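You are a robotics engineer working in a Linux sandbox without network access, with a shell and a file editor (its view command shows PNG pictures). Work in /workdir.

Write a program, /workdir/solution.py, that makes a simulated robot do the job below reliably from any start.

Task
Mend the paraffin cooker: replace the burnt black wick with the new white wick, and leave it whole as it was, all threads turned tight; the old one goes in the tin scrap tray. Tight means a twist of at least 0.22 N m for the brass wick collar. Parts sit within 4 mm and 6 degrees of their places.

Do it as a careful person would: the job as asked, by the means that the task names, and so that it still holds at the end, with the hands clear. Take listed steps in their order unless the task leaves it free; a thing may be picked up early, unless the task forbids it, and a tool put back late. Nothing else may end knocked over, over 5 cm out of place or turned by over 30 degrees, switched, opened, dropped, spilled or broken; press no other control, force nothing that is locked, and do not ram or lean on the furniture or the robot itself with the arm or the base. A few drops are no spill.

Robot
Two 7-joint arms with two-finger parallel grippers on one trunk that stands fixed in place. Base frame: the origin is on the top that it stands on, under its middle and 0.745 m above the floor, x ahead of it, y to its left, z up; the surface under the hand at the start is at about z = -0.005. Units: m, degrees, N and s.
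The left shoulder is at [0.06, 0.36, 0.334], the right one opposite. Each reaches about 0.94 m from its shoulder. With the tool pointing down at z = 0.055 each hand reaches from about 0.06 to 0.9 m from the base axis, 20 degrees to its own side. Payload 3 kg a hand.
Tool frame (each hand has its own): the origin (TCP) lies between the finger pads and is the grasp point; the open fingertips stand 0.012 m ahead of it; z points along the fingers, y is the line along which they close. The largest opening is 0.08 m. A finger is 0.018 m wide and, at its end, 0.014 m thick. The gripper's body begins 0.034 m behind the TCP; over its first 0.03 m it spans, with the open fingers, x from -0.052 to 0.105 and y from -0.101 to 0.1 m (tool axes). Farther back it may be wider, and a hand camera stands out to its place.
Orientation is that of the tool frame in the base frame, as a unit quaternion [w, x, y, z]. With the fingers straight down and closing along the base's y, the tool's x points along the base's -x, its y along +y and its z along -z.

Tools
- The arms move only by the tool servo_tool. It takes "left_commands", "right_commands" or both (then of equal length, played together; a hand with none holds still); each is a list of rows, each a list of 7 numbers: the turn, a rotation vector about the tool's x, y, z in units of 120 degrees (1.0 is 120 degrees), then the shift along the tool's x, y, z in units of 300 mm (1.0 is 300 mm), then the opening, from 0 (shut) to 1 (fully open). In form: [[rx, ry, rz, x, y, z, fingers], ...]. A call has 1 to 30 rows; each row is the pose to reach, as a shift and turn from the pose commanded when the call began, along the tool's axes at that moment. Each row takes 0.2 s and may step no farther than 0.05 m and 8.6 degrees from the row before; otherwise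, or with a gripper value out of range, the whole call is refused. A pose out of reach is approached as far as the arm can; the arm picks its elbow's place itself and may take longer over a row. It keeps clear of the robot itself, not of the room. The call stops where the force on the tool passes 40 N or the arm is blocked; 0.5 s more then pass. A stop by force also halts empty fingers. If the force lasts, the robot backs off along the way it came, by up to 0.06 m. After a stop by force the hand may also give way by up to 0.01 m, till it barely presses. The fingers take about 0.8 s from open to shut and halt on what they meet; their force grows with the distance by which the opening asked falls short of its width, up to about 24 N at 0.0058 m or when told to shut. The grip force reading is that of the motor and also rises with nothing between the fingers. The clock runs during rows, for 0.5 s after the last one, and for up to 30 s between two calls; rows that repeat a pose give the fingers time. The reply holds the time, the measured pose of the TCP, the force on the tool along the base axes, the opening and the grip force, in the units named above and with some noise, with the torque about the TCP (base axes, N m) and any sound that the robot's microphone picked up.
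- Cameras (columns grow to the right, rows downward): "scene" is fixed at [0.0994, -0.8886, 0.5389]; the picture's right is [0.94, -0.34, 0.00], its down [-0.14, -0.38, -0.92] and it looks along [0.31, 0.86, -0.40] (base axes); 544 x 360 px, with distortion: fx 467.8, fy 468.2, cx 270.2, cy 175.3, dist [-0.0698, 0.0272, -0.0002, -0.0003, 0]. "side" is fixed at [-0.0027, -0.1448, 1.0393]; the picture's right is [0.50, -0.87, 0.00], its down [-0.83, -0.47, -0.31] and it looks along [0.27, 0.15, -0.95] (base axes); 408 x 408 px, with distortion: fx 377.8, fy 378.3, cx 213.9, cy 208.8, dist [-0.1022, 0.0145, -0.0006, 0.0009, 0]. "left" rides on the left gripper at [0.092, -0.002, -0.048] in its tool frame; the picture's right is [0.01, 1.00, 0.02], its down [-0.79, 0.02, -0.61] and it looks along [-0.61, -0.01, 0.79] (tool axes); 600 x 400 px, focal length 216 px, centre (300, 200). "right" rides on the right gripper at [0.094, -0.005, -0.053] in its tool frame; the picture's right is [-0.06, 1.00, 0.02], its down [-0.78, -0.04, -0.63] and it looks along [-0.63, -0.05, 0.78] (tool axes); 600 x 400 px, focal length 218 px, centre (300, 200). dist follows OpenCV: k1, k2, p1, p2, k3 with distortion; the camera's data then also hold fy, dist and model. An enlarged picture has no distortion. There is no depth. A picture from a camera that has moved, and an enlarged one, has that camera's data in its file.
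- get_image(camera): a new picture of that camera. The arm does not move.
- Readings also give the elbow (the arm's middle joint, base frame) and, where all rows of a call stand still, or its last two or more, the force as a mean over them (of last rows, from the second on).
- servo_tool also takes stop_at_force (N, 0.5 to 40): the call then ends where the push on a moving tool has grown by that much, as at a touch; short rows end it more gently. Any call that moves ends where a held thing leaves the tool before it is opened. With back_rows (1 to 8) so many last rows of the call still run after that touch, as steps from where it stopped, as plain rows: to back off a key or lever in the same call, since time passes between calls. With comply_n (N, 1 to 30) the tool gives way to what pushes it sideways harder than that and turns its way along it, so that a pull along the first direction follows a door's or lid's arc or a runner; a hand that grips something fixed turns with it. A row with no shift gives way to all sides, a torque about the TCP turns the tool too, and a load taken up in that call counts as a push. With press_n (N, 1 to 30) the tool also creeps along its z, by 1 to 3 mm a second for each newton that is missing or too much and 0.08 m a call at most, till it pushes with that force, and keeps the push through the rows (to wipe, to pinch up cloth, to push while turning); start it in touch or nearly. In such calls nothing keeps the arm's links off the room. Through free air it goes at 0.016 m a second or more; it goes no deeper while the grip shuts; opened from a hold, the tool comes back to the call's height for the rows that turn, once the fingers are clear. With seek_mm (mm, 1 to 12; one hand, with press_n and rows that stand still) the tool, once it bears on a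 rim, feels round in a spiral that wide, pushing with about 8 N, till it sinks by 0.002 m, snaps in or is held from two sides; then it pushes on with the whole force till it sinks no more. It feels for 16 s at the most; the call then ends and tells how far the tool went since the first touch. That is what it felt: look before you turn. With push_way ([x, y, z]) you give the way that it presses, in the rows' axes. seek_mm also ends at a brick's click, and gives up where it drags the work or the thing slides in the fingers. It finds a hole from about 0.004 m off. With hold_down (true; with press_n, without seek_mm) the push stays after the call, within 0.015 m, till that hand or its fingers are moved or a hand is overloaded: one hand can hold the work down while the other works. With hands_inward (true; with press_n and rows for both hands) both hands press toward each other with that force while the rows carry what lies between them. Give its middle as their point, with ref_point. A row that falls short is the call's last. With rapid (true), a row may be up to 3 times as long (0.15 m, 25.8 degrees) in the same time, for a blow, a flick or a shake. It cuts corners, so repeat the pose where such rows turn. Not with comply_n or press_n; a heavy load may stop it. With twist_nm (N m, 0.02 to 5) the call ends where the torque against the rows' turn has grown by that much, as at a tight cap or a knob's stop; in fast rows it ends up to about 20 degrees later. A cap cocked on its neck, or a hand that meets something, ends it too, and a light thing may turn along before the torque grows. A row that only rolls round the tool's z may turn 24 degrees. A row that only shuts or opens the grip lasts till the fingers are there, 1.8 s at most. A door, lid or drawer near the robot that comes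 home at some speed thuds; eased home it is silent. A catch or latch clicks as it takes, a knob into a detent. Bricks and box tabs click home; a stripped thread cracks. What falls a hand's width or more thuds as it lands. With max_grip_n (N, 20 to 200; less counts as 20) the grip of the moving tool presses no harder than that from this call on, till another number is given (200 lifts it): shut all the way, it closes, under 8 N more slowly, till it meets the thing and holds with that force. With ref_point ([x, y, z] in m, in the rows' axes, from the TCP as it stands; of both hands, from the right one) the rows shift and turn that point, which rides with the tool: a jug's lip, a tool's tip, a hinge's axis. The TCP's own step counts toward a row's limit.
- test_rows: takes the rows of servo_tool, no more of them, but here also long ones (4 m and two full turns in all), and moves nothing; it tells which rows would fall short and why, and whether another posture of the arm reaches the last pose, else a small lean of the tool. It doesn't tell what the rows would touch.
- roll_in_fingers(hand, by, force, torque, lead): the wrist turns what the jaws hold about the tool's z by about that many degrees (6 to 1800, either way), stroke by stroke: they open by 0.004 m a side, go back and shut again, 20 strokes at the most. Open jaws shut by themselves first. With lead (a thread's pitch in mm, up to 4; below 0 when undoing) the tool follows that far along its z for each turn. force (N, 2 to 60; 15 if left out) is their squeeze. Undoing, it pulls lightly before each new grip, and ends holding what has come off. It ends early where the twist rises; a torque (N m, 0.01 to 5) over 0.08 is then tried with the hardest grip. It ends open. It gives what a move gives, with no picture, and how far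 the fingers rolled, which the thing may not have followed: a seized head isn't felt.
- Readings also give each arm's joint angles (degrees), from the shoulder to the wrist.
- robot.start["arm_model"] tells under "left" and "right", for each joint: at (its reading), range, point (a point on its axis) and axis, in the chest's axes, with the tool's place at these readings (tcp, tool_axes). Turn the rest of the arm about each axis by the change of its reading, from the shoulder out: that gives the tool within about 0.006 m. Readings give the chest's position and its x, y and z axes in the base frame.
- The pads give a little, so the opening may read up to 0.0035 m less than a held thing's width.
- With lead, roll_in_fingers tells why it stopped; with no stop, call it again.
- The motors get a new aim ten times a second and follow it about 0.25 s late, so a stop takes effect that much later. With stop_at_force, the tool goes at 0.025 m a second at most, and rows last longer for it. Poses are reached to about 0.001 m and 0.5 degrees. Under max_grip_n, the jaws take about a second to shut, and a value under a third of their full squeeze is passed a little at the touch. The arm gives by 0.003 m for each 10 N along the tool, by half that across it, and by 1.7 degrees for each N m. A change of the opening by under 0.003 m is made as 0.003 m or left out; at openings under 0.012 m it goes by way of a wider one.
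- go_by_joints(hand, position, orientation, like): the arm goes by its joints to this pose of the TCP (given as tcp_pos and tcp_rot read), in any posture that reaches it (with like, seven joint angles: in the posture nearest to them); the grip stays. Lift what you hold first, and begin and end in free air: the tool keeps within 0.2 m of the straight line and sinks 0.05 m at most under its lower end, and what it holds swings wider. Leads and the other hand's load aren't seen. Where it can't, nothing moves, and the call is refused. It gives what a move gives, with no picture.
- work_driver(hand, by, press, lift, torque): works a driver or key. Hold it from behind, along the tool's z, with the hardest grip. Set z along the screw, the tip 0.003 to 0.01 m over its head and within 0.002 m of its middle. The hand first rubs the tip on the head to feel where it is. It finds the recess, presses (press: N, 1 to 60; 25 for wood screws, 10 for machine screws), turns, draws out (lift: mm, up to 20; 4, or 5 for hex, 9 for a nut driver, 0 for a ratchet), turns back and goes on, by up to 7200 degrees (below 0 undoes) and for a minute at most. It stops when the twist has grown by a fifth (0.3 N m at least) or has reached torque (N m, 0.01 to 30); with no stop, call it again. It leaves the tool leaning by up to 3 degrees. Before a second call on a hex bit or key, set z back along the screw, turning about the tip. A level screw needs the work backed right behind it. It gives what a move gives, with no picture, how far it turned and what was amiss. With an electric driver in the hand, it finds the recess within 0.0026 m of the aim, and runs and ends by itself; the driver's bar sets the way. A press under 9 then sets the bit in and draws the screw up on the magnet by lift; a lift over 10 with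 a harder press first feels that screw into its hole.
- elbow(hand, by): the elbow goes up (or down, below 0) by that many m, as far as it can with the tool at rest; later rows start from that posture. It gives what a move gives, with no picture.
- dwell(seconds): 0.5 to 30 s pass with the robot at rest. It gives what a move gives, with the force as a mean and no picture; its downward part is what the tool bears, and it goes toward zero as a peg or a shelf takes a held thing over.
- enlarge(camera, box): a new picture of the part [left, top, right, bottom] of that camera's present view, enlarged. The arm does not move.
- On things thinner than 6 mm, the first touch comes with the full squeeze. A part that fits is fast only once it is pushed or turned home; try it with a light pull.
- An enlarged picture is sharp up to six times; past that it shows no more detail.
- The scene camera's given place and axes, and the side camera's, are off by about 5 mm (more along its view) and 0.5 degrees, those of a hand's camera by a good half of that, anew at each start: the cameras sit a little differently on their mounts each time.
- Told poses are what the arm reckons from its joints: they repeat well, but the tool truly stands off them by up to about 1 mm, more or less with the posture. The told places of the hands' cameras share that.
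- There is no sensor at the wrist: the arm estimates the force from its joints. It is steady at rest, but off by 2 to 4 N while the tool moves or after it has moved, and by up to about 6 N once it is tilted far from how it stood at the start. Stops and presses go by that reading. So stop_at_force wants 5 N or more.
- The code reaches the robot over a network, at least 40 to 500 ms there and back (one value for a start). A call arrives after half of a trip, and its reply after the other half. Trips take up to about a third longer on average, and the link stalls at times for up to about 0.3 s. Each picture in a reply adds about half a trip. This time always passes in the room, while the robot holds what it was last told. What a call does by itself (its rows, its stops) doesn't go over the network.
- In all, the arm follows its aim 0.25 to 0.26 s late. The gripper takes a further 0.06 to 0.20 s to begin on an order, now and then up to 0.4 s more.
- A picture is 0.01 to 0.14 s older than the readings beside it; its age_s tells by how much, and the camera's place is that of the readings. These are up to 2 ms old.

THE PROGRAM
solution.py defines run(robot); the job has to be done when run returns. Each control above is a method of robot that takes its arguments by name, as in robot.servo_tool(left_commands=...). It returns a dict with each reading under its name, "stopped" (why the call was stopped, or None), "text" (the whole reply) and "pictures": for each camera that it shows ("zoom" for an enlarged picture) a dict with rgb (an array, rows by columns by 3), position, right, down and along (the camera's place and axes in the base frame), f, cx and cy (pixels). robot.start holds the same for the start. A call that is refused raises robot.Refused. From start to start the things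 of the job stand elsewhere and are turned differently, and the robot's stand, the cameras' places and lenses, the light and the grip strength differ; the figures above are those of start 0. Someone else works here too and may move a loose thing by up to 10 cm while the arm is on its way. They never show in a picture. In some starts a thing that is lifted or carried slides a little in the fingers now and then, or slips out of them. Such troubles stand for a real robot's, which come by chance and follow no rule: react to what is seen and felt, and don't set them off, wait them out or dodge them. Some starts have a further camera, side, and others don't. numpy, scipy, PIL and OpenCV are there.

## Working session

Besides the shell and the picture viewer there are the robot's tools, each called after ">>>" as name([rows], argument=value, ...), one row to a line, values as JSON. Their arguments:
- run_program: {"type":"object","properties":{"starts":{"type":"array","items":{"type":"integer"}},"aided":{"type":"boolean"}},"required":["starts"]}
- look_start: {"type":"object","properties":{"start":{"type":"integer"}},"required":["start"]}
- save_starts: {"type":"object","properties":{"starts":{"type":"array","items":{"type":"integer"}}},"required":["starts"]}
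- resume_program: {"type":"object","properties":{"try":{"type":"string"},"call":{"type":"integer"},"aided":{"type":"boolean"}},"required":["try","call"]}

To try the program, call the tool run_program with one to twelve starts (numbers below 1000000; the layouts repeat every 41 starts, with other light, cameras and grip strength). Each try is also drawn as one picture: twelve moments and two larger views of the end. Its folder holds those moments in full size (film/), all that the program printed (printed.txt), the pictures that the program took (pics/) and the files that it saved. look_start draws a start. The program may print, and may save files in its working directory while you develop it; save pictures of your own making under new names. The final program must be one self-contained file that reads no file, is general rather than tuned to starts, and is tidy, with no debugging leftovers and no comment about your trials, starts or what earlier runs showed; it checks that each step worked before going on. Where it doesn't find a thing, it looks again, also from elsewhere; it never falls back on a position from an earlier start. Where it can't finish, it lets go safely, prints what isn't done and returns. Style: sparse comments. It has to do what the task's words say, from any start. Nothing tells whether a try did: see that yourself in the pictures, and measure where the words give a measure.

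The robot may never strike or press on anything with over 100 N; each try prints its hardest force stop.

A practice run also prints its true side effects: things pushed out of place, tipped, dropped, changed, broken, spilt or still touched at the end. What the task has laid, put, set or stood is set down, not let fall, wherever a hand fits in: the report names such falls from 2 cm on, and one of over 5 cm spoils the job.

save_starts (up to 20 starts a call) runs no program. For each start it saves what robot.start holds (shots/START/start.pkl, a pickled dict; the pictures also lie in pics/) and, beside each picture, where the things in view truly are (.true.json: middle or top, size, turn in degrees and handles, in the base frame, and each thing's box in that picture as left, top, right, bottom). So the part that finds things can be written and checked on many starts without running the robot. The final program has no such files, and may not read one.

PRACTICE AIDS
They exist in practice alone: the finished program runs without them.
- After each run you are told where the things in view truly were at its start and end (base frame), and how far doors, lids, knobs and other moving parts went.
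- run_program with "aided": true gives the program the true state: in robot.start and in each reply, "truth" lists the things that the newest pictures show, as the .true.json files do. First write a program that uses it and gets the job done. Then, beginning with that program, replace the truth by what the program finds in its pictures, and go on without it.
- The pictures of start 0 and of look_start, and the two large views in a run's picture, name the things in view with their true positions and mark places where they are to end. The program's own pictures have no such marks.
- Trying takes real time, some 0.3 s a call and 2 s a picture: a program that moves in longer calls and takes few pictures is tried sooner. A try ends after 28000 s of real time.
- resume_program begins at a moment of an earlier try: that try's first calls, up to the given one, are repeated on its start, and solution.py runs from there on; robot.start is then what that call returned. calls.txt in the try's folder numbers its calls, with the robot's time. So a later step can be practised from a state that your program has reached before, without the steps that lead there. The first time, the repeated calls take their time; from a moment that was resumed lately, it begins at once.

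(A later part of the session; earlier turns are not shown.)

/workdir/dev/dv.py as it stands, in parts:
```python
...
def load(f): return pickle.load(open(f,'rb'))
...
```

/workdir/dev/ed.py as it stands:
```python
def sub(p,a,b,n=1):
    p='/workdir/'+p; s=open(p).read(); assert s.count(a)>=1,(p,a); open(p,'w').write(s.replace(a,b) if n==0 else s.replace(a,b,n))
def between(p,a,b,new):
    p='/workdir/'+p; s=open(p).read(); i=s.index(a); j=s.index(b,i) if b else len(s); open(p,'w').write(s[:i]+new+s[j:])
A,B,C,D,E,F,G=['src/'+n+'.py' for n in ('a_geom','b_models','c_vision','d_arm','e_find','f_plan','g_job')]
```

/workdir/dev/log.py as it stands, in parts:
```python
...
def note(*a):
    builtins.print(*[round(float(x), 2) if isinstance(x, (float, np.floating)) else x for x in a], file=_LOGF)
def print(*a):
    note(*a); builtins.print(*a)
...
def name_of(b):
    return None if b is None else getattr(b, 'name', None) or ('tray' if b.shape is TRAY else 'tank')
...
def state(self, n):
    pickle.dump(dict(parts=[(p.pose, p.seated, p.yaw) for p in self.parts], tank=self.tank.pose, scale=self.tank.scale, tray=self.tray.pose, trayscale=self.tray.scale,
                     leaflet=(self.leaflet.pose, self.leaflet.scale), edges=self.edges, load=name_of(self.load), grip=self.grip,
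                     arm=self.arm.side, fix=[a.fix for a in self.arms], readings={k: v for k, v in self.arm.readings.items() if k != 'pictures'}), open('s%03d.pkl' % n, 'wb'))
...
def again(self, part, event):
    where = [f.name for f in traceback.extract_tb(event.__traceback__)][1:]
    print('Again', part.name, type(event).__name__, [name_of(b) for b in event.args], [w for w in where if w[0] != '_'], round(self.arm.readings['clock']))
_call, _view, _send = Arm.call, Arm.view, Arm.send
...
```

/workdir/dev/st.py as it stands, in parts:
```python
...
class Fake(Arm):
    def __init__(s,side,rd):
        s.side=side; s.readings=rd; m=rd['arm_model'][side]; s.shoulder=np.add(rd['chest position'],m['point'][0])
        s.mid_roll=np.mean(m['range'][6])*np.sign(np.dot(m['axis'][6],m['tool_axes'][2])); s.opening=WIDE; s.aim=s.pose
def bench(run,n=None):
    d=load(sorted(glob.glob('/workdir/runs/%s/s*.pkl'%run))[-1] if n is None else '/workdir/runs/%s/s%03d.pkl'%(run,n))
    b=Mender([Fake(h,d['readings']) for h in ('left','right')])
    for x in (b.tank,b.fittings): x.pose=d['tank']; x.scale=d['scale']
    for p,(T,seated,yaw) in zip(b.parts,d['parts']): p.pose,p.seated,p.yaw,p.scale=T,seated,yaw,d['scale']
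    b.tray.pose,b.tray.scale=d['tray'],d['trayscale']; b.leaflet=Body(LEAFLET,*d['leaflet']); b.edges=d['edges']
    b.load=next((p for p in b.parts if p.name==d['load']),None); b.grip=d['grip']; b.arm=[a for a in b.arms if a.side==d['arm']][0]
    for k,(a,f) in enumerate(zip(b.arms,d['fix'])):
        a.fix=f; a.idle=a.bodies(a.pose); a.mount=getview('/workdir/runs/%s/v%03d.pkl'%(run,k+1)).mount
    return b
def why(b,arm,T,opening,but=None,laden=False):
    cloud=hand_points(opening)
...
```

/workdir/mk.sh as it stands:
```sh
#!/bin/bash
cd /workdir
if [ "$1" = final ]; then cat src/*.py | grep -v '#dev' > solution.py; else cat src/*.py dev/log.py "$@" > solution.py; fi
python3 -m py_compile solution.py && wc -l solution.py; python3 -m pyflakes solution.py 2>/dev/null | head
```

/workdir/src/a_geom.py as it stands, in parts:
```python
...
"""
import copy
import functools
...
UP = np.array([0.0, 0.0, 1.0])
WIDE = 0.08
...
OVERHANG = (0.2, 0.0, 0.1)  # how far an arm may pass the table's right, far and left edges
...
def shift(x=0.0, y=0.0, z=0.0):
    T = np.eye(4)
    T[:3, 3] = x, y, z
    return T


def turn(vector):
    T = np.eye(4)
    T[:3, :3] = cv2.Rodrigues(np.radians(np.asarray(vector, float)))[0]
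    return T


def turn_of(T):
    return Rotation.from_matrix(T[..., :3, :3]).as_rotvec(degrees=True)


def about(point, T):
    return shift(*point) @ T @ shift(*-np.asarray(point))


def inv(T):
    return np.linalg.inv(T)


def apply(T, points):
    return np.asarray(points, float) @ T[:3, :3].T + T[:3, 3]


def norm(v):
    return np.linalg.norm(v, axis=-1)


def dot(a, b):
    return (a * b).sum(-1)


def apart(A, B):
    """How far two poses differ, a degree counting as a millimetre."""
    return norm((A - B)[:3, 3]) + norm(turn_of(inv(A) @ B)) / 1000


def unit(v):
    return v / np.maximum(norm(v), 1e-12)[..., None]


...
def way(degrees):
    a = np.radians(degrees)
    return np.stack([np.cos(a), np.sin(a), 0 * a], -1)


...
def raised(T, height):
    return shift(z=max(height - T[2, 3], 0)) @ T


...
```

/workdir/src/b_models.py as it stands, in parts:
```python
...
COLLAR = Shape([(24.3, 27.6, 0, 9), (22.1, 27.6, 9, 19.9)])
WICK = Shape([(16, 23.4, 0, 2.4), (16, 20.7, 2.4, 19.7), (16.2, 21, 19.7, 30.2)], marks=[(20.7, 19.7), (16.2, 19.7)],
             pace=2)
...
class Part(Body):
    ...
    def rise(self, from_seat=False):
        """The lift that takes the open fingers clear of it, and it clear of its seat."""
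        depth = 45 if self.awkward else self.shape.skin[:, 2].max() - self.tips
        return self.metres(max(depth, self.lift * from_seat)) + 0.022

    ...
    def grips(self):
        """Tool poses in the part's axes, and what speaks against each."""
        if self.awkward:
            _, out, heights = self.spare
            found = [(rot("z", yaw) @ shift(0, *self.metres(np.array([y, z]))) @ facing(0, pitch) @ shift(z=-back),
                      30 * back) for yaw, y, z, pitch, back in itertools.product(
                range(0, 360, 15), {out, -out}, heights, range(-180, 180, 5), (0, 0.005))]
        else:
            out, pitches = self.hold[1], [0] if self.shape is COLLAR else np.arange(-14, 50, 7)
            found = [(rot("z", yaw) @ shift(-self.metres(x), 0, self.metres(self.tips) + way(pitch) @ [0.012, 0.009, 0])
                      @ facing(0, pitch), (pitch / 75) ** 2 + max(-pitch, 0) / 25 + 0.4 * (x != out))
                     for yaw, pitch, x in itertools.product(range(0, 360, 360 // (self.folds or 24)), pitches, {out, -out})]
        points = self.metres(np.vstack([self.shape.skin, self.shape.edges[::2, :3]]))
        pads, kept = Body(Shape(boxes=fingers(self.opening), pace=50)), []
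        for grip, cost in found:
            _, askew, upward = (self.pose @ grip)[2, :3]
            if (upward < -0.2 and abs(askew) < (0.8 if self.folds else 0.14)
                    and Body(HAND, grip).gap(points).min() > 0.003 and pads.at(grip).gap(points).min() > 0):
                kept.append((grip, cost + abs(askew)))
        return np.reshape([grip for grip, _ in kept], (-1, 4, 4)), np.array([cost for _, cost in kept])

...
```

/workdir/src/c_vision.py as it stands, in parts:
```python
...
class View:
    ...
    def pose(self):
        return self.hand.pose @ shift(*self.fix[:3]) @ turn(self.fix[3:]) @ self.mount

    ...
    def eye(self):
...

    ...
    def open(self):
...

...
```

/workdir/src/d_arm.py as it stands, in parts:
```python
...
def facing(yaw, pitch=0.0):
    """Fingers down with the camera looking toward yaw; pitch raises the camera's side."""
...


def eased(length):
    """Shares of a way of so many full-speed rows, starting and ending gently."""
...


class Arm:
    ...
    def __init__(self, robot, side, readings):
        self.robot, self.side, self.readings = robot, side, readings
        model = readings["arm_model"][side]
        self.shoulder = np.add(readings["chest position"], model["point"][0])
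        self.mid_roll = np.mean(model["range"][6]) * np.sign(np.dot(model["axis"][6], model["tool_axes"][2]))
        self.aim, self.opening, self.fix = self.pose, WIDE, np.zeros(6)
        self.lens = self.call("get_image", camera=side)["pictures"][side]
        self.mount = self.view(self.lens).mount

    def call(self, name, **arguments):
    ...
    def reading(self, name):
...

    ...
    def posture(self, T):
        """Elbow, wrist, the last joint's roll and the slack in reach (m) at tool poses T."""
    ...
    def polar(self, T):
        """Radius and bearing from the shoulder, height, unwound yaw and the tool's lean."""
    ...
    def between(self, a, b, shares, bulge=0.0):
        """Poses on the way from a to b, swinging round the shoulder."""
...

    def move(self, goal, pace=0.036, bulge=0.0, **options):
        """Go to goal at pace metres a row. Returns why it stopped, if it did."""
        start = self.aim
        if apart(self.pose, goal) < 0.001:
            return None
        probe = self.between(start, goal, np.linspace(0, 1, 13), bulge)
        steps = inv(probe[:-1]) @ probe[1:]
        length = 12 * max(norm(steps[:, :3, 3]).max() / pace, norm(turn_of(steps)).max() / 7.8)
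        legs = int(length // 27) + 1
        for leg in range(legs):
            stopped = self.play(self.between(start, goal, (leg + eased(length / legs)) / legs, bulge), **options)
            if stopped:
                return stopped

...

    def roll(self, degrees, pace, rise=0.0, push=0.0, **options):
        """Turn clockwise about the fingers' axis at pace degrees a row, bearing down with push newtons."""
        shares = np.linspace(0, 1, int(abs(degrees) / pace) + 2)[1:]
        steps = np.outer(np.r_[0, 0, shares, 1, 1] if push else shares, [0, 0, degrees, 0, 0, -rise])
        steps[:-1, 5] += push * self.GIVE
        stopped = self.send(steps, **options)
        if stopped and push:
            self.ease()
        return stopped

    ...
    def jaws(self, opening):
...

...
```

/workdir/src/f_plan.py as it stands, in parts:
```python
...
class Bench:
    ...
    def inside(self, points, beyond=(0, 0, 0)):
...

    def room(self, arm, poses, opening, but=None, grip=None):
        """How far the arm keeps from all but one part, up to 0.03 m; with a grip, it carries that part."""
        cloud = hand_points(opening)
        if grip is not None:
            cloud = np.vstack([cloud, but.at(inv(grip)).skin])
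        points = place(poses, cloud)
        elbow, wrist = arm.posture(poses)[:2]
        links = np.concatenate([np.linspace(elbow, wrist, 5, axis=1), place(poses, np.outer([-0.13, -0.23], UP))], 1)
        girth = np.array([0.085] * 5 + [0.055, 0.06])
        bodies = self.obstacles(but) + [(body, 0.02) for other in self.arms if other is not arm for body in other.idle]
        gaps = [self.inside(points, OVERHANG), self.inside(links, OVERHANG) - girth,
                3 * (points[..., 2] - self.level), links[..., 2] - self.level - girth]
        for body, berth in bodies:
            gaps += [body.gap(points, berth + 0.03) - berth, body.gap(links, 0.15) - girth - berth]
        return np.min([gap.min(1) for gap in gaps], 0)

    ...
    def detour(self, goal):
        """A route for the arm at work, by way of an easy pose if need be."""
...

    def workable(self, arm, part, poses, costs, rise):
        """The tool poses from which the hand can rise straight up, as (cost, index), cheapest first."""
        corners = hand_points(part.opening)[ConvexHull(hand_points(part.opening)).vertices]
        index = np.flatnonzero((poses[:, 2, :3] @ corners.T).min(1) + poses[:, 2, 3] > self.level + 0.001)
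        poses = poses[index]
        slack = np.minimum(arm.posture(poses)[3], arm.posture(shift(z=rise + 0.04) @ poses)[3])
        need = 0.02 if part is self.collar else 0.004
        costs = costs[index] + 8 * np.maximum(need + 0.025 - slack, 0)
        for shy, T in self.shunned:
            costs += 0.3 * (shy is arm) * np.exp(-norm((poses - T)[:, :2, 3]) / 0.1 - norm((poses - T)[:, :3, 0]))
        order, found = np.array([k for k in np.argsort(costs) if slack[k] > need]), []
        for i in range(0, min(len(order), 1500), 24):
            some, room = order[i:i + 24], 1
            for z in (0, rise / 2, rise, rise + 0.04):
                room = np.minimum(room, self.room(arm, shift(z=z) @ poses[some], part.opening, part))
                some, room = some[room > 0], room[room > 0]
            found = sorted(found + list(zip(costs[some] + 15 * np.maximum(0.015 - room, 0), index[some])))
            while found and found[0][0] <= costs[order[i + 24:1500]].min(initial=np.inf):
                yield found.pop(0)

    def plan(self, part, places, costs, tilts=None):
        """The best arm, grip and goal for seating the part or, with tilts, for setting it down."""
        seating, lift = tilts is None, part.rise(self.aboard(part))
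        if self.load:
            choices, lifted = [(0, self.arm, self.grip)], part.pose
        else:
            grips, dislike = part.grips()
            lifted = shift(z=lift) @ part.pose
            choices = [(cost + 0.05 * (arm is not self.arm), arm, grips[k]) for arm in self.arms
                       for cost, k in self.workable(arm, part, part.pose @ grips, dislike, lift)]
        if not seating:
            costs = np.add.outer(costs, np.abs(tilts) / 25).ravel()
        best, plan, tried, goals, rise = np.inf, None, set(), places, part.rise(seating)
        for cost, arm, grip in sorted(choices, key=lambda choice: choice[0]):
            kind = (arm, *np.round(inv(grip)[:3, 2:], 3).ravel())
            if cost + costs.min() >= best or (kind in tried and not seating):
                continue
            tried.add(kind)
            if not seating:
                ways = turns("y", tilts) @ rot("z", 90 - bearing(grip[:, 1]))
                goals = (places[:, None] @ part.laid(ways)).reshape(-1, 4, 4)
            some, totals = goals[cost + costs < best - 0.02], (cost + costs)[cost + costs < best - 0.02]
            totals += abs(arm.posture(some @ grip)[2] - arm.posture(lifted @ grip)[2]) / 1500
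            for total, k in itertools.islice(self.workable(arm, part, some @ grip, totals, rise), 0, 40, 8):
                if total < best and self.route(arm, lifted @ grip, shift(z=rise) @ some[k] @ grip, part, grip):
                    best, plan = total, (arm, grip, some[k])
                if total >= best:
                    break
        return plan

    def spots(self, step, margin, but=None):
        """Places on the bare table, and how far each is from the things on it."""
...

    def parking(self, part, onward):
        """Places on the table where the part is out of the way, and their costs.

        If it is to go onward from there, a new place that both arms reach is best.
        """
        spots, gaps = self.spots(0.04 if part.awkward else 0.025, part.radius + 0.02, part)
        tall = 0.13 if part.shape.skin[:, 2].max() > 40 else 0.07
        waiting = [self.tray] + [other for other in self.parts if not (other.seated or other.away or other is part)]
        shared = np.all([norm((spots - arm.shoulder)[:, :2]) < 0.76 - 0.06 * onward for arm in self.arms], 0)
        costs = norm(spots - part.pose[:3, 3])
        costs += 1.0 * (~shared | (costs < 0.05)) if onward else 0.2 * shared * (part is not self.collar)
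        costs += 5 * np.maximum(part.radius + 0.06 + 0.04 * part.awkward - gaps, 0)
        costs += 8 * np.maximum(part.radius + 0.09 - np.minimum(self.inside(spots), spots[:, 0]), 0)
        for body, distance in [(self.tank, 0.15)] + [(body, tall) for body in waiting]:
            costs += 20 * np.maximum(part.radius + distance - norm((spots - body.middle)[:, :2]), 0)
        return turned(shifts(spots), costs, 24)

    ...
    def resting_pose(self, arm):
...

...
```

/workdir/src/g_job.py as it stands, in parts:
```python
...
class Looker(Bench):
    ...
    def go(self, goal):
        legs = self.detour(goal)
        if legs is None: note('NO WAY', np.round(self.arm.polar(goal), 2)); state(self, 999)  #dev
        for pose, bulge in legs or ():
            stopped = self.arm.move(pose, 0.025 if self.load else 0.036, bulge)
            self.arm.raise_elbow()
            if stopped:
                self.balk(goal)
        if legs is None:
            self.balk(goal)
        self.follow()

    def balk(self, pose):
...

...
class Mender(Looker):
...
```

```bash
cd /workdir; n=$(grep -n '^Again' runs/022_start10/log.txt | head -1 | cut -d: -f1); sed -n "$((n-8)),\$p" runs/022_start10/log.txt | cut -c1-175; grep '^==' runs/022_start10/log.txt
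```

```text
  seated new wick 0.83 271 0.26 err [0.4 1.2] z -0.1 tilt 0
== collar None left 10 [0.18 0.02] AWKWARD 0 -> 0 75
     664.9 l n12 [120.7 -99.2  79.6] yaw -14.5 lean -0.1 10.0 F [-1.2 -1.5 -1.6] tz -0.26 w 80.0 0 el 0.03 sl 0.06 
  see v61 collar m 0.83 moved [0.8 0.6] 0.0 err [0.4 0.9] z -0.7 tilt 0
     666.7 l n 1 [121.  -99.2  79.7] yaw -14.6 lean -0.1 10.0 F [-1.4 -0.9 -1.3] tz -0.04 w 71.0 0 el 0.03 sl 0.06 
     668.6 l n 5 [121.8 -99.1  70. ] yaw -14.6 lean -0.1 10.0 F [-0.1 -1.5 -0.8] tz -0.16 w 71.0 0 el 0.03 sl 0.05 stop_at_force=9
     672.2 l n14 [121.3 -99.7  13.4] yaw -14.6 lean -0.1 10.0 F [-0.5 -0.1 -0.2] tz -0.08 w 71.0 0 el 0.03 sl 0.04 stop_at_force=9
     674.0 l n 1 [121.3 -99.9  13.1] yaw -14.6 lean -0.1 10.0 F [-0.1  0.3  0.3] tz -0.18 w 0.0 19 el 0.03 sl 0.04 
Again collar Lost [] ['work', 'carry', 'take', 'clasp', 'jaws', 'send'] 674
     675.6 l n 1 [121.3 -99.9  13. ] yaw -14.6 lean -0.1 10.0 F [0.1 0.1 0.1] tz -0.17 w 71.0 0 el 0.03 sl 0.04 
     678.1 l n 8 [121.3 -99.1  89.5] yaw -14.6 lean -0.1 10.0 F [-2.5  0.5 -1.2] tz -0.04 w 71.0 0 el 0.02 sl 0.06 
     679.3 l n 1 [121.4 -99.1  89.4] yaw -14.6 lean -0.1 10.0 F [-2.2  0.4 -1. ] tz -0.03 w 80.0 0 el 0.02 sl 0.06 
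     681.8 l n 8 [146.7 -72.  282.6] yaw 0.2 lean 0.0 36.0 F [-0.4 -0.8 -1.6] tz -0.40 w 80.0 0 el 0.02 sl 0.06 
     682.9 l n 1 [146.8 -72.1 282.4] yaw 0.1 lean -0.0 35.9 F [-1.3 -1.1 -2.6] tz -0.34 w 80.0 0 el 0.02 sl 0.06 
     687.5 l n15 [146.9 -36.4 276.3] yaw -90.2 lean 0.2 17.7 F [-1.8 -1.5 -1.6] tz -0.11 w 80.0 0 el 0.02 sl 0.12 
     692.0 l n15 [ 266.  -126.1  243.8] yaw -179.8 lean 0.2 0.1 F [-2.5  1.3  0. ] tz -0.09 w 80.0 0 el 0.01 sl 0.08 
     693.0 l n 1 [ 265.8 -126.   243.6] yaw -179.7 lean 0.2 0.1 F [-2.5  1.7  0.3] tz -0.10 w 80.0 0 el 0.01 sl 0.08 
search collar [(0.86, [178.0, -95.0, 8.0], 3), (0.85, [178.0, -95.0, 8.0], 2), (0.47, [217.0, -546.0, 25.0], 155)] 81
     701.6 l n 8 [ 191.7 -106.1   84.7] yaw -180.1 lean -0.3 0.1 F [-1.7 -0.3  0.9] tz -0.09 w 80.0 0 el 0.03 sl 0.05 
     702.6 l n 1 [ 190.7 -106.3   85. ] yaw -180.1 lean -0.3 0.1 F [-1.7  1.1  1.3] tz -0.08 w 80.0 0 el 0.03 sl 0.05 
     706.8 l n14 [189.6 -81.8  84.9] yaw -90.0 lean 0.3 0.3 F [-2.   0.9 -1.3] tz -0.09 w 80.0 0 el 0.06 sl 0.04 
     711.2 l n15 [189.3 -83.4  85.3] yaw -0.1 lean 0.0 18.2 F [-2.8 -1.7 -1.1] tz -0.19 w 80.0 0 el 0.08 sl 0.06 
      ! left hand out of reach, approached as far as the arm can: row 1
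  confirm collar [65, 66, 67] m 0.81 [179. -95.   9.] tilt 0 scale 0.99 err [-0.3  1.3] z -0.3 tilt 0
Stopped: no hand can move the collar.
      ! the left forearm leant on something, up to 194 N | hardest press of base, trunk or arm so far: 181 N | stopped in row 15 (left hand): the arm was blocked
     720.4 l n27 [375.3 143.2 326.2] yaw 3.9 lean -1.2 9.1 F [-1.9 -1.8 -0.6] tz -0.13 w 80.0 0 el 0.11 sl 0.07 
      ! left hand out of reach, approached as far as the arm can: row 1 | hardest press of base, trunk or arm so far: 181 N
Again collar Again [] ['leave', 'rest', 'go', 'balk'] 722
      ! the left forearm leant on something, up to 35 N | hardest press of base, trunk or arm so far: 181 N | stopped in row 8 (left hand): the arm was blocked (forearm on som
     725.2 l n14 [394.6 255.5 429.6] yaw 6.2 lean -0.3 5.5 F [-1.2 -1.1 -0.1] tz -0.09 w 80.0 0 el 0.06 sl 0.08 
Again collar Again [] ['leave', 'rest', 'go', 'balk'] 725
      ! the left forearm leant on something, up to 25 N | hardest press of base, trunk or arm so far: 181 N | stopped in row 5 (left hand): the arm was blocked
     727.7 l n10 [393.3 293.5 465.4] yaw 7.0 lean 0.1 4.3 F [-2.5  0.  -0.9] tz -0.17 w 80.0 0 el 0.06 sl 0.09 
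Again collar Again [] ['leave', 'rest', 'go', 'balk'] 728
      ! the left forearm leant on something, up to 46 N | hardest press of base, trunk or arm so far: 181 N | stopped in row 7 (left hand): the arm was blocked
     730.5 l n 8 [375.  369.7 546.5] yaw 8.9 lean 0.1 1.5 F [-1.5 -1.4 -2.6] tz 0.00 w 80.0 0 el 0.08 sl 0.10 
Again collar Again [] ['leave', 'rest', 'go', 'balk'] 730
Stopped: too many steps went wrong.
Not done: fit the collar; tighten the collar; fit the inner sleeve; fit the outer sleeve; fit the casing; fit the flame spreader; fit the pot stand.
== pot stand None right 21 [ 0.37  -0.425]  0 -> 0 43
== flame spreader None right 14 [ 0.57 -0.45]  0 -> 0 48
== casing None right 7 [ 0.22 -0.6 ]  0 -> 0 51
== outer sleeve None right 14 [ 0.52  -0.575]  0 -> 0 55
== inner sleeve None right 14 [ 0.42 -0.05]  0 -> 0 58
== collar None left 0 [ 0.12  -0.125]  0 -> 0 60
== collar None left 0 [ 0.12 -0.1 ]  0 -> 0 66
== burnt wick tray left 7 [0.368 0.089]  0 -> 0 68
== new wick tank left 14 [ 0.293 -0.172]  0 -> 0 72
== collar None left 10 [0.18 0.02] AWKWARD 0 -> 0 75
```

View /workdir/runs/022_start10/film.png

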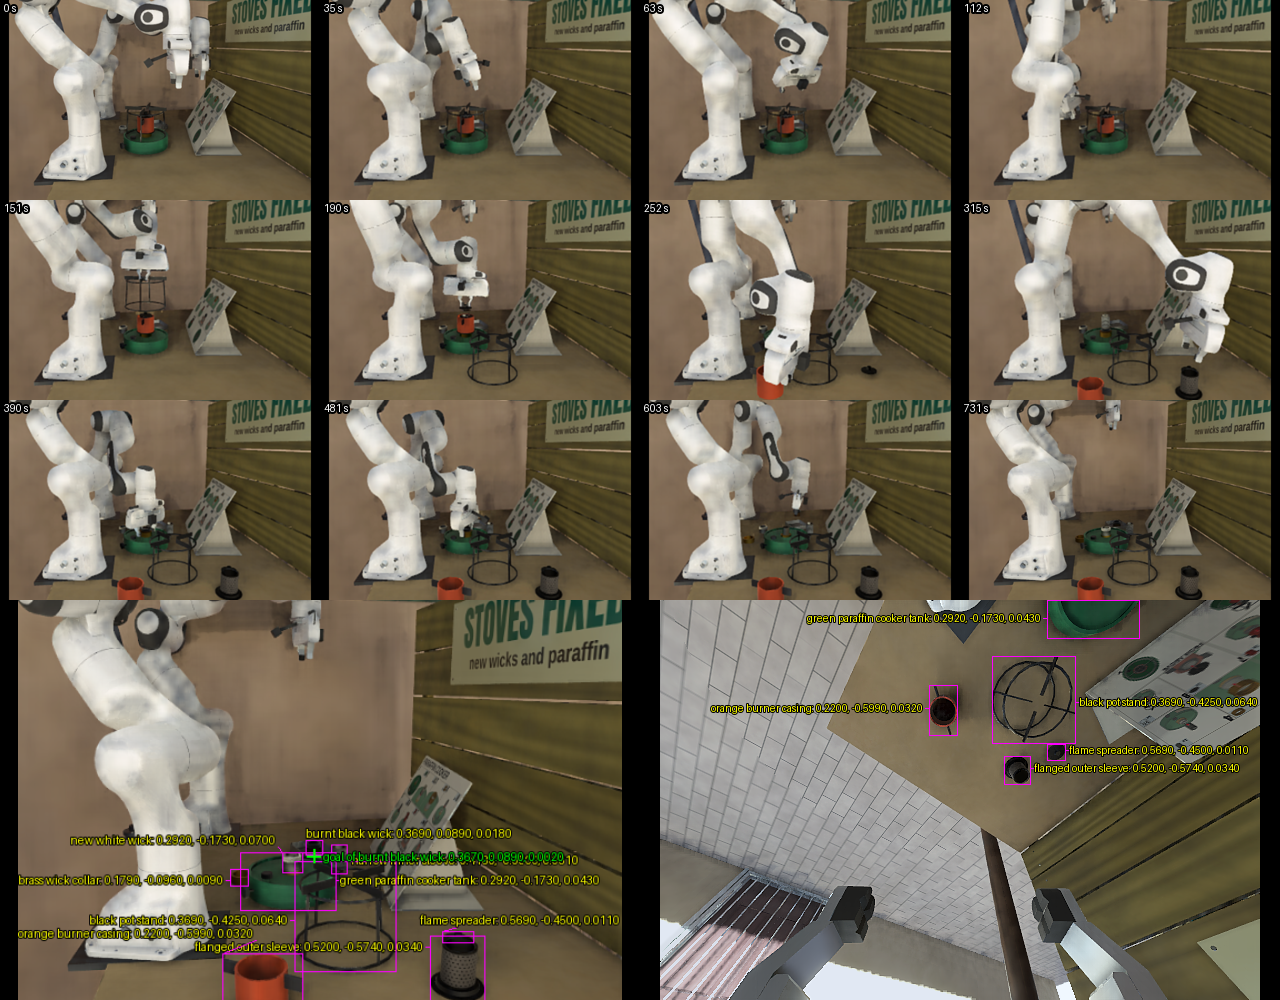

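```bash
cd /workdir/dev; export OMP_NUM_THREADS=1; grep 'forearm on' ../runs/022_start10/log.txt | cut -c100-400; cat > q5.py <<'E'
from st import *
b=bench('022_start10'); print(b.edges); a=b.arm
print('elbow',a.reading('elbow'),'model',a.posture(a.pose)[0],a.reading('joint angles'))
R=b.resting_pose(a); print(a.polar(R)); 
for T in (shift(.3753,.1432,.3262)@facing(3.9,9.1),shift(.3946,.2555,.4296)@facing(6,5),shift(.375,.3697,.5465)@facing(9,1.5)):
    e=a.posture(T)[0]; print(e,b.inside(e[None]),why(b,a,T,WIDE))
p=b.collar; p.awkward=True; g,c=p.grips(); print(len(g))
for arm in b.arms: print(arm.side,[(round(x,2),np.round(arm.polar(p.pose@g[k])[3:])) for x,k in b.workable(arm,p,p.pose@g,c,p.rise())][:4])
for pitch in (-20,-15,-10): print(why(b,a,shift(*p.middle+0.005*UP)@facing(-30,pitch),p.opening,p))
print(a.readings['arm_model']['left']['range'])
E
python3 q5.py; cat ../runs/02[12]_start*/log.txt | grep -o ' el [0-9.]*' | sort | uniq -c | tr '\n' ' '; tail -12 ../runs/022_start10/calls.txt | cut -c1-100
```

```text
r: 181 N | stopped in row 8 (left hand): the arm was blocked (forearm on something outside)
[(array([ 0.0654, -0.9979, -0.    ]), np.float64(0.8735029139051869)), (array([0.9979, 0.0654, 0.    ]), np.float64(0.7828157719542139)), (array([-0.0654,  0.9979,  0.    ]), np.float64(0.42348245485495195))]
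elbow [0.0649 0.1841 0.6089] model [0.1154 0.202  0.6145] [102.3  19.3 -30.8 137.2  44.   41.   34.9]
[ 0.3  10.    0.26 10.    0.    0.  ]
[0.0139 0.3888 0.656 ] [0.0364] HANDL0 45 PADSL0 45 armL0 45
[-0.0488  0.3917  0.6403] [0.0295] wallL 44 HANDL0 45 PADSL0 45
[-0.0793  0.3553  0.6294] [0.0638] HANDL0 45 PADSL0 45 armL0 45
1520
left []
right []
slack -15 table 0 MOUNTS[113   0 -80] 8
slack -20 table 1 TANK[-52 -25 -36] 4
slack -4 TANK[-52 -25 -36] 1 table 1
[[-164.0, 164.0], [-99.0, 99.0], [-164.0, 164.0], [6.0, 174.0], [-164.0, 164.0], [-33.0, 179.0], [-209.0, 119.0]]
    430  el 0.00     728  el 0.01     731  el 0.02     700  el 0.03    1015  el 0.04     692  el 0.05     471  el 0.06     299  el 0.07     111  el 0.08     153  el 0.09      68  el 0.10      49  el 0.11      29  el 0.12      28  el 0.13      44  el 0.14      31  el 0.15      55  el 0.16      45  el 0.17      29  el 0.18      20  el 0.19       6  el 0.20       1  el 0.21 300 702.6 s servo_tool
301 702.9 s enlarge
302 706.8 s servo_tool
303 707.1 s enlarge
304 711.2 s servo_tool
305 712.6 s elbow
306 712.9 s enlarge
307 720.4 s servo_tool
308 722.1 s elbow
309 725.2 s servo_tool
310 727.7 s servo_tool
311 730.5 s servo_tool
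```

```bash
cd /workdir; cat > dev/e10.py <<'E'
def run(robot):
    readings = dict(robot.start)
    L, R = [Arm(robot, side, readings) for side in ("left", "right")]
    R.move(raised(R.pose, 0.45)); R.move(shift(*R.shoulder + 0.3 * way(-50) + 0.26 * UP) @ facing(-50))
    L.move(raised(L.pose, 0.4))
    rec = []
    play = L.play
    def logged(poses, **o):
        q = L.reading('joint angles'); r = play(poses, **o)
        rec.append(('play', q, poses, L.reading('joint angles'), L.reading('elbow'), L.pose)); return r
    L.play = logged
    rng = np.random.default_rng(1)
    for k in range(36):
        a = rng.uniform(-70, 15)
        T = shift(*L.shoulder + rng.uniform(0.32, 0.58) * way(a) + rng.uniform(0.02, 0.15) * UP) @ facing(a - L.mid_roll + rng.uniform(-110, 110), rng.choice([0, 0, 25]))
        if L.posture(L.between(L.pose, T, np.linspace(0, 1, 9)))[3].min() < 0.0: continue
        L.move(T)
        q = L.reading('joint angles')
        if k % 3 == 1:
            L.call('elbow', hand='left', by=0.3)
            rec.append(('elbow', q, None, L.reading('joint angles'), L.reading('elbow'), L.pose))
        if k % 3 == 2:
            like = q.copy(); like[0] = -L.polar(L.pose)[1]; like[2] = 0
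            t = readings['clock']
            try: L.call('go_by_joints', hand='left', position=L.reading('tcp_pos').tolist(), orientation=L.reading('tcp_rot').tolist(), like=like.tolist())
            except Again: pass
            L.aim = L.pose
            rec.append(('joints', q, readings['clock'] - t, L.reading('joint angles'), L.reading('elbow'), L.pose))
    pickle.dump((rec, {k: v for k, v in readings.items() if k != 'pictures'}), open('rec.pkl', 'wb'))
E
./mk.sh dev/e10.py
```

```text
1921 solution.py
```

>>> run_program(starts=[9], aided=true)

```text
start 9: the program ran to its end; ended at 185 s after 67 calls; force stops 0; side effects: none; picture: runs/023_start9/film.png
truly, at the start (base frame, m): green paraffin cooker tank middle [0.244, -0.105, 0.04], turned -106.0 degrees; new white wick middle [0.342, 0.132, 0.008], turned -139.0 degrees; flanged outer sleeve middle [0.244, -0.105, 0.109], turned -106.0 degrees; orange burner casing middle [0.244, -0.105, 0.11], turned -106.0 degrees; flame spreader middle [0.244, -0.105, 0.156], turned -106.0 degrees; black pot stand middle [0.244, -0.105, 0.119], turned -106.0 degrees; brass wick collar middle [0.244, -0.105, 0.059], turned -106.0 degrees; tin scrap tray top [0.27, 0.311, -0.005], turned -83.0 degrees; paraffin cooker leaflet middle [0.592, -0.028, 0.12], turned -89.0 degrees
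truly, at the end (base frame, m): green paraffin cooker tank middle [0.244, -0.105, 0.04], turned -106.0 degrees; new white wick middle [0.342, 0.132, 0.008], turned -139.0 degrees; flanged outer sleeve middle [0.244, -0.105, 0.109], turned -106.0 degrees; orange burner casing middle [0.244, -0.105, 0.11], turned -106.0 degrees; flame spreader middle [0.244, -0.105, 0.156], turned -106.0 degrees; black pot stand middle [0.244, -0.105, 0.119], turned -106.0 degrees; brass wick collar middle [0.244, -0.105, 0.059], turned -106.0 degrees; tin scrap tray top [0.27, 0.311, -0.005], turned -83.0 degrees; paraffin cooker leaflet middle [0.592, -0.028, 0.12], turned -89.0 degrees
```

```bash
cd /workdir/dev; export OMP_NUM_THREADS=1; grep -E '!|REF' ../runs/023_start9/log.txt | cut -c1-150 | sort | uniq -c; cat > q6.py <<'E'
from st import *
np.set_printoptions(precision=2)
rec,rd=load('../runs/023_start9/rec.pkl'); a=Fake('left',rd); m=rd['arm_model']['left']; ch=np.array(rd['chest position'])
P=np.array(m['point'])+ch; AX=np.array(m['axis']); at=np.array(m['at']); T0=shift(*(m['tcp']+ch)); T0[:3,:3]=np.array(m['tool_axes']).T
def fk(q):
    T=np.eye(4); ps=[]; ax=[]
    for p,x,d in zip(P,AX,q-at):
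        ps.append(apply(T,p)); ax.append(T[:3,:3]@x); T=T@about(p,turn(x*d))
    return T@T0,np.array(ps),np.array(ax)
def follow(q,poses,w=np.ones(7)):
    q=q.copy()
    for G in list(poses)+[poses[-1]]:
        for s in (0.5,1):
            T,ps,ax=fk(q); J=np.vstack([np.cross(ax,T[:3,3]-ps).T,ax.T])
            e=np.r_[(G-T)[:3,3],np.radians(turn_of(G@inv(T)))]
            q+=s*np.degrees(w*(np.linalg.pinv(J*w)@e))
    return q
def side(el,T):
    e,wr=a.posture(T)[:2]; return round(float(dot(el-e,np.cross(UP,unit((wr-a.shoulder)*[1,1,0])))),3)
if __name__=='__main__':
  for kind,q,poses,q1,el,T in rec[:30]:
    s='%-6s %s dev %6.3f'%(kind,np.round(q1).astype(int),side(el,T))
    if kind=='play':
        qp=follow(q,poses); s+=' pred %6.3f n%d'%(side(fk(qp)[1][3],T),len(poses))
    if kind=='joints': s+=' t %.1f mid %.3f'%(poses,norm((fk((q+q1)/2)[0]-fk(q)[0])[:3,3]))
    print(s)
E
python3 q6.py
```

```text
     12       ! left hand out of reach, approached as far as the arm can: row 1
play   [ 20   2   6 110   0  68  54] dev  0.000 pred  0.001 n6
play   [ 24  -5  10 113   1  72 -34] dev -0.004 pred -0.004 n15
elbow  [ 24  -5  10 113   1  72 -34] dev -0.004
play   [ 42  -9  24 114   4  74 -86] dev -0.019 pred -0.019 n13
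joints [ 62  -8   5 114   1  74 -83] dev -0.004 t 1.6 mid 0.001
play   [ 54 -13   0 126 -21  81 -51] dev  0.001 pred -0.003 n9
play   [ 63 -31  -8 132  -4  80 -90] dev  0.028 pred  0.030 n8
elbow  [ 63 -31  -8 132  -4  80 -90] dev  0.028
play   [ 21   2 -35 100   1  79 -37] dev -0.005 pred -0.005 n22
joints [ -9   1  -5 100   0  79 -36] dev -0.001 t 2.0 mid 0.001
play   [ 18 -38  20 130  13  87 -55] dev -0.089 pred -0.077 n20
play   [-13  -8  28 112   4  76  44] dev -0.021 pred -0.023 n18
elbow  [-13  -8  28 112   4  76  43] dev -0.021
play   [  7 -15  32 119   8  74 -54] dev -0.045 pred -0.043 n18
play   [  34  -21   29  126   10   74 -150] dev -0.059 pred -0.060 n18
joints [  62  -18    4  126    1   73 -142] dev -0.007 t 1.7 mid 0.005
play   [ 34 -16  -2 126   0  70 -55] dev  0.003 pred  0.005 n18
play   [  7 -15  -8 126  -2  68  32] dev  0.012 pred  0.014 n18
play   [  40  -20  -12  122   -4   78 -119] dev  0.023 pred  0.022 n26
elbow  [  40  -20  -12  122   -4   78 -119] dev  0.023
play   [ 19  10 -11  97   9  98  16] dev -0.008 pred -0.009 n24
joints [12 10 -4 97  8 98 17] dev -0.002 t 1.3 mid 0.000
play   [ 30 -26  14 122  15 106  22] dev -0.037 pred -0.035 n15
play   [ 26 -12   6 126  -3  91 -10] dev -0.007 pred -0.007 n9
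elbow  [ 26 -12   6 126  -3  91 -10] dev -0.007
play   [ 21  -7  -4 120 -28  65 -89] dev  0.003 pred  0.003 n12
joints [ 12  -6   4 120 -27  64 -89] dev -0.002 t 1.2 mid 0.000
play   [  4   2  -3 110   0  68 -49] dev -0.001 pred -0.001 n12
play   [   8  -24  -12  128   -5   75 -145] dev  0.029 pred  0.029 n15
elbow  [   8  -24  -12  128   -5   76 -145] dev  0.029
```

```bash
cd /workdir/dev; cat > w3.py <<'E'
from ed import *
between(D,'    def move(self','    def roll(','''    def move(self, goal, pace=0.036, bulge=0.0, rows=None, **options):
        """Go to goal at pace metres a row. Returns why it stopped, if it did.

        With rows, the way is through free air: after so many the elbow is set right, and a stop is backed away from.
        """
        start = self.aim
        if apart(self.pose, goal) < (0.003 if rows else 0.001):
            return None
        probe = self.between(start, goal, np.linspace(0, 1, 13), bulge)
        steps = inv(probe[:-1]) @ probe[1:]
        length = 12 * max(norm(steps[:, :3, 3]).max() / pace, norm(turn_of(steps)).max() / 7.6)
        legs = int(length // (rows or 27)) + 1
        for leg in range(legs):
            poses = self.between(start, goal, (leg + eased(length / legs)) / legs, bulge)
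            stopped = self.play(poses, **options)
            if stopped and rows:
                self.move(poses[max(np.argmin([apart(self.pose, T) for T in poses]) - 3, 0)], pace)
            if rows and length > 3:
                self.square_up()
            if stopped:
                return stopped

    def raise_elbow(self):
        if self.posture(self.pose)[0][2] - self.reading("elbow")[2] > 0.008:
            self.call("elbow", hand=self.side, by=0.3)

    def square_up(self):
        """The elbow drifts aside as the hand turns; bring it back to where posture() has it."""
        self.raise_elbow()
        like = self.reading("joint angles")
        if abs(like[2]) > 12:
            like[0], like[2] = self.sense * self.polar(self.pose)[1], 0
            with contextlib.suppress(Again):
                self.call("go_by_joints", hand=self.side, position=self.reading("tcp_pos").tolist(),
                          orientation=self.reading("tcp_rot").tolist(), like=like.tolist())
            self.aim = self.pose

''')
sub(D,"        self.mid_roll =","        self.sense = np.sign(model[\"axis\"][0][2])\n        self.mid_roll =")
sub(A,'import copy','import contextlib\nimport copy')
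sub(G,'''            stopped = self.arm.move(pose, 0.025 if self.load else 0.036, bulge)
            self.arm.raise_elbow()
            if stopped:
                self.balk(goal)
''','''            if self.arm.move(pose, 0.025 if self.load else 0.036, bulge, rows):
                self.balk(goal)
''')
sub(G,"        legs = self.detour(goal)\n","        legs, rows = self.detour(goal), 8 if self.inside(self.arm.shoulder, OVERHANG) < 0.25 else 18\n")
sub(F,'self.inside(links, OVERHANG) - girth,','(self.inside(links, OVERHANG) - girth) / 4,')
sub(F,'''    def workable(self, arm, part, poses, costs, rise):''','''    def workable(self, arm, part, poses, costs, rise, least=0.0):''')
sub(F,'''        need = 0.02 if part is self.collar else 0.004
        costs = costs[index] + 8 * np.maximum(need + 0.025 - slack, 0)
''','''        slack -= np.where((part is self.collar) & (poses[:, 2, 3] > self.level + 0.05), 0.02, 0.004) + least
        costs = costs[index] + 8 * np.maximum(0.025 - slack, 0)
''')
sub(F,'if slack[k] > need]','if slack[k] > 0]')
sub(F,'some, room = some[room > 0], room[room > 0]','some, room = some[room > least], room[room > least]')
sub(F,'''            for total, k in itertools.islice(self.workable(arm, part, some @ grip, totals, rise), 0, 40, 8):''','''            ends = self.workable(arm, part, some @ grip, totals, rise, 0 if seating else 0.004)
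            for total, k in itertools.islice(ends, 0, 40, 8):''')
sub(F,'self.level + 0.001)','self.level + 0.0015)')
sub(F,'''        costs += 5 * np.maximum(part.radius + 0.06 + 0.04 * part.awkward - gaps, 0)
''','''        costs += 4 * np.maximum(part.radius + 0.06 + 0.04 * part.awkward - gaps, 0)
        costs += 1.5 * (part.radius + 0.12 - gaps + np.maximum(0.22 - spots[:, 0], 0))
''')
sub(B,'range(-180, 180, 5), (0, 0.005))]','range(-180, 180, 5), (0, 0.005, 0.013))\n                     if back < 0.01 or self.shape in (COLLAR, WICK)]')
sub('dev/st.py',"s.opening=WIDE;","s.opening=WIDE; s.sense=np.sign(m['axis'][0][2]);")
sub('dev/log.py',"parts=[(p.pose, p.seated, p.yaw) for p in self.parts],","parts=[(p.pose, p.seated, p.yaw) for p in self.parts], flags=[(p.away, p.awkward) for p in self.parts], shunned=[(a.side, T) for a, T in self.shunned],\n                     more=dict(heading=self.heading, tight=self.tight, screwed=self.screwed),")
sub('dev/st.py',"    return b\n","    for p,f in zip(b.parts,d.get('flags',())): p.away,p.awkward=f\n    b.shunned=[(b.arms[h=='right'],T) for h,T in d.get('shunned',())]; b.__dict__.update(d.get('more',{}))\n    return b\n")
sub('dev/log.py',"print('Again', part.name, type(event).__name__, [name_of(b) for b in event.args], [w for w in where if w[0] != '_'], round(self.arm.readings['clock']))",
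 "note('Again', part.name, type(event).__name__, [name_of(b) for b in event.args], '/'.join(w for w in where[1:] if w[0] != '_'), round(self.arm.readings['clock']))")
E
python3 w3.py
cat > drop.py <<'E'

# practice only: let parts go in mid-air to exercise the recovery
DROP = dict(left=None, done=set(), rng=None)
_take, _play = Mender.take, Arm.play
def _take3(self, part, grip):
    DROP['left'] = None
    _take(self, part, grip)
    if DROP['rng'] is None: DROP['rng'] = np.random.default_rng(int(abs(self.tank.pose[0, 3]) * 1e6))
    if part.name not in DROP['done'] and (not self.burnt.seated or DROP['rng'].random() < 0.5):
        DROP['left'], DROP['part'] = int(DROP['rng'].integers(2, 16)), part.name
def _play3(self, poses, **o):
    if DROP['left'] is not None and self.opening == 0 and not o:
        if DROP['left'] < len(poses):
            k, DROP['left'] = DROP['left'], None
            DROP['done'].add(DROP['part'])
            steps = (inv(self.aim) @ poses)[:k + 3]
            rows = [[*map(float, np.r_[turn_of(s) / 120, s[:3, 3] / 0.3]), 0.0 if i < k else min((self.width + 0.008) / WIDE, 1.0)] for i, s in enumerate(steps)]
            self.call('servo_tool', **{self.side + '_commands': rows + rows[-1:] * 2})
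            self.aim = self.pose
            note('DROP', DROP['part'], np.round(self.pose[:3, 3] * 1000))
            self.jaws(0)
        else:
            DROP['left'] -= len(poses)
    elif self.opening: DROP['left'] = None
    return _play(self, poses, **o)
Mender.take, Arm.play = _take3, _play3
E
cat > ev.sh <<'E'
#!/bin/bash
# events of a run
for r in "$@"; do echo "## $r"; grep -E '^DROP|^Again|confirm|AWKWARD|^Stopped|NO WAY|REFUSED|leant|passed its limit|FELT' /workdir/runs/$r/log.txt | grep -vE 'confirm (tray|new wick|burnt wick).* m 0.[6-9].* tilt [01] scale.*tilt (0|None)$' | sed 's/ scale [0-9.]*//; s/\[\([0-9]*\), [0-9, ]*\]/v\1/; s/\. / /g; s/  */ /g; s/carry\///; s/\/move\/play\/send//' | cut -c1-130; done
E
chmod +x ev.sh; cd ..; ./mk.sh dev/drop.py; grep -A12 '^== casing' runs/022_start{0,6,7,9,15}/log.txt | grep held | cut -c10-150 | head -5;  for s in 0 6 7 9 15; do sed -n '/== casing tank/,/^== flame/p' runs/022_start$s/log.txt | grep -E 'held|see v.*tank|^==.*casing' | cut -c1-100; done | head -24; cat runs/022_*/log.txt | grep '  seated' | awk '{k=$2; for(i=3;i<=NF;i++) if($i ~ /^-?[0-9.]+$/){a[k]=a[k]" "$i"/"$(i+1); break}} END{for(k in a)print k,a[k]}'
```

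```text
1941 solution.py
start0/log.txt-  held v94 m 0.76 slip [-0.4 -0.3  0.7] [ 0.  -0.6 -0. ] err [-0.5  0.6] z -0.7 yaw -0.4 tilt 0
start6/log.txt-  held v28 m 0.81 slip [-0.4  0.3  0.4] [-0.  -0.4  0. ] err [-0.5  0. ] z -0.6 yaw -0.1 tilt 0
start7/log.txt-  held v107 m 0.79 slip [-0.4  0.1  0.3] [-0. -0.  0.] err [ 0.2 -0.5] z 0.8 yaw -0.3 tilt 1
== casing tank left 0 [ 0.287 -0.122]  0 -> 0 95
  held v94 m 0.76 slip [-0.4 -0.3  0.7] [ 0.  -0.6 -0. ] err [-0.5  0.6] z -0.7 yaw -0.4 tilt 0
  see v94 tank m 0.63 moved [-0.1  0.1] 0.43 err [-0.4  1.2] z -0.4 yaw 0.6 tilt 0 tankyaw -88 rel 7
  held v95 m 0.75 slip [ 0.6  0.1 -0.5] [-0.   0.4  0. ] err [-0.3  0.6] z 0.2 yaw 0.3 tilt 1
  see v95 tank m 0.67 moved [-0.1  0.3] -0.0 err [-0.5  1.5] z -0.9 yaw 0.6 tilt 0 tankyaw -88 rel 7
  held v96 m 0.77 slip [0.  0.1 0.3] [-0.  -0.1  0. ] err [0.2 0. ] z -0.9 yaw 0.3 tilt 0
  see v97 tank m 0.78 moved [ 0.3 -0.5] -0.12 err [-0.2  1. ] z -1.0 yaw 0.4 tilt 0 tankyaw -88 rel 
== casing tank right 0 [ 0.21  -0.085]  0 -> 0 90
  held v92 m 0.8 slip [-0.1  0.3 -0.3] [-0.   0.2  0. ] err [ 0.3 -0.5] z 0.3 yaw -0.2 tilt 0
  see v92 tank m 0.7 moved [-0.  1.] 0.34 err [-0.8  0.2] z 0.5 yaw 0.7 tilt 0 tankyaw -90 rel 114 c
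  held v93 m 0.78 slip [0.1 0.1 0. ] [-0. -0.  0.] err [-0.  -0.3] z 0.3 yaw 0.0 tilt 0
  see v93 tank m 0.67 moved [-0.2 -0.3] -0.13 err [-1. -0.] z 0.5 yaw 0.6 tilt 0 tankyaw -90 rel 114
  held v94 m 0.83 slip [-0.1  0.   0.4] [-0.  -0.3  0. ] err [-0.2  0. ] z -0.0 yaw -0.4 tilt 0
  see v95 tank m 0.79 moved [ 0.1 -0.3] -0.18 err [-0.9 -0.3] z 0.1 yaw 0.4 tilt 0 tankyaw -90 rel 1
== casing tank right 14 [ 0.218 -0.166]  0 -> 0 132
  held v107 m 0.79 slip [-0.4  0.1  0.3] [-0. -0.  0.] err [ 0.2 -0.5] z 0.8 yaw -0.3 tilt 1
  see v107 tank m 0.63 moved [ 0.  -0.3] 0.16 err [-0.1 -0.9] z 0.8 yaw 0.5 tilt 0 tankyaw -112 rel 
  held v108 m 0.82 slip [-0.  -0.1 -0.3] [ 0.   0.3 -0. ] err [ 0.1 -0.5] z 0.5 yaw -0.4 tilt 0
  see v108 tank m 0.61 moved [0.4 0.2] 0.19 err [ 0.3 -0.7] z 1.0 yaw 0.7 tilt 0 tankyaw -112 rel 62
  held v109 m 0.89 slip [-0.  -0.3  0.1] [ 0.  0. -0.] err [-0.2 -0.7] z 0.3 yaw -0.3 tilt 0
  see v110 tank m 0.78 moved [-0.5 -0.2] -0.08 err [-0.2 -1. ] z 1.4 yaw 0.6 tilt 0 tankyaw -112 rel
== casing tank left 0 [ 0.244 -0.104]  0 -> 0 106
  held v104 m 0.77 slip [0.1 0.4 1. ] [-0.  -0.4  0. ] err [ 0.1 -0.7] z 1.5 yaw 0.0 tilt 0
  see v104 tank m 0.68 moved [-0.2 -0.2] 0.18 err [ 0.2 -1. ] z 2.1 yaw 0.8 tilt 0 tankyaw -102 rel 
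inner  0.84/241 0.26/41 0.8/238 0.0/0 0.84/238 0.22/39 0.73/260 0.42/5 0.77/238 0.65/12
new  0.79/268 0.65/233 0.83/271 0.81/267 0.7/224 0.76/267 0.77/232 0.81/279 0.77/228 0.79/265 0.75/219
flame  0.76/194 0.56/134 0.52/185 0.71/195 0.49/108 0.59/183 0.76/195 0.53/157 0.68/183 0.69/194 0.63/138 0.68/183 0.85/194 0.57/81 0.66/184
pot  0.75/696 0.7/697 0.74/698 0.7/704 0.76/664 0.69/750 0.74/707 0.64/790 0.77/692 0.75/730
outer  0.64/458 0.48/187 0.71/439 0.6/284 0.76/458 0.57/192 0.7/434 0.59/290 0.71/456 0.61/273
casing  0.83/259 0.81/272 0.78/326 0.91/249 0.87/240 0.77/324 0.87/261 0.83/241 0.83/311 0.9/279 0.83/277 0.77/320 0.93/223 0.84/240 0.81/300
collar  0.79/126 0.82/126 0.81/128 0.83/118 0.83/125
```

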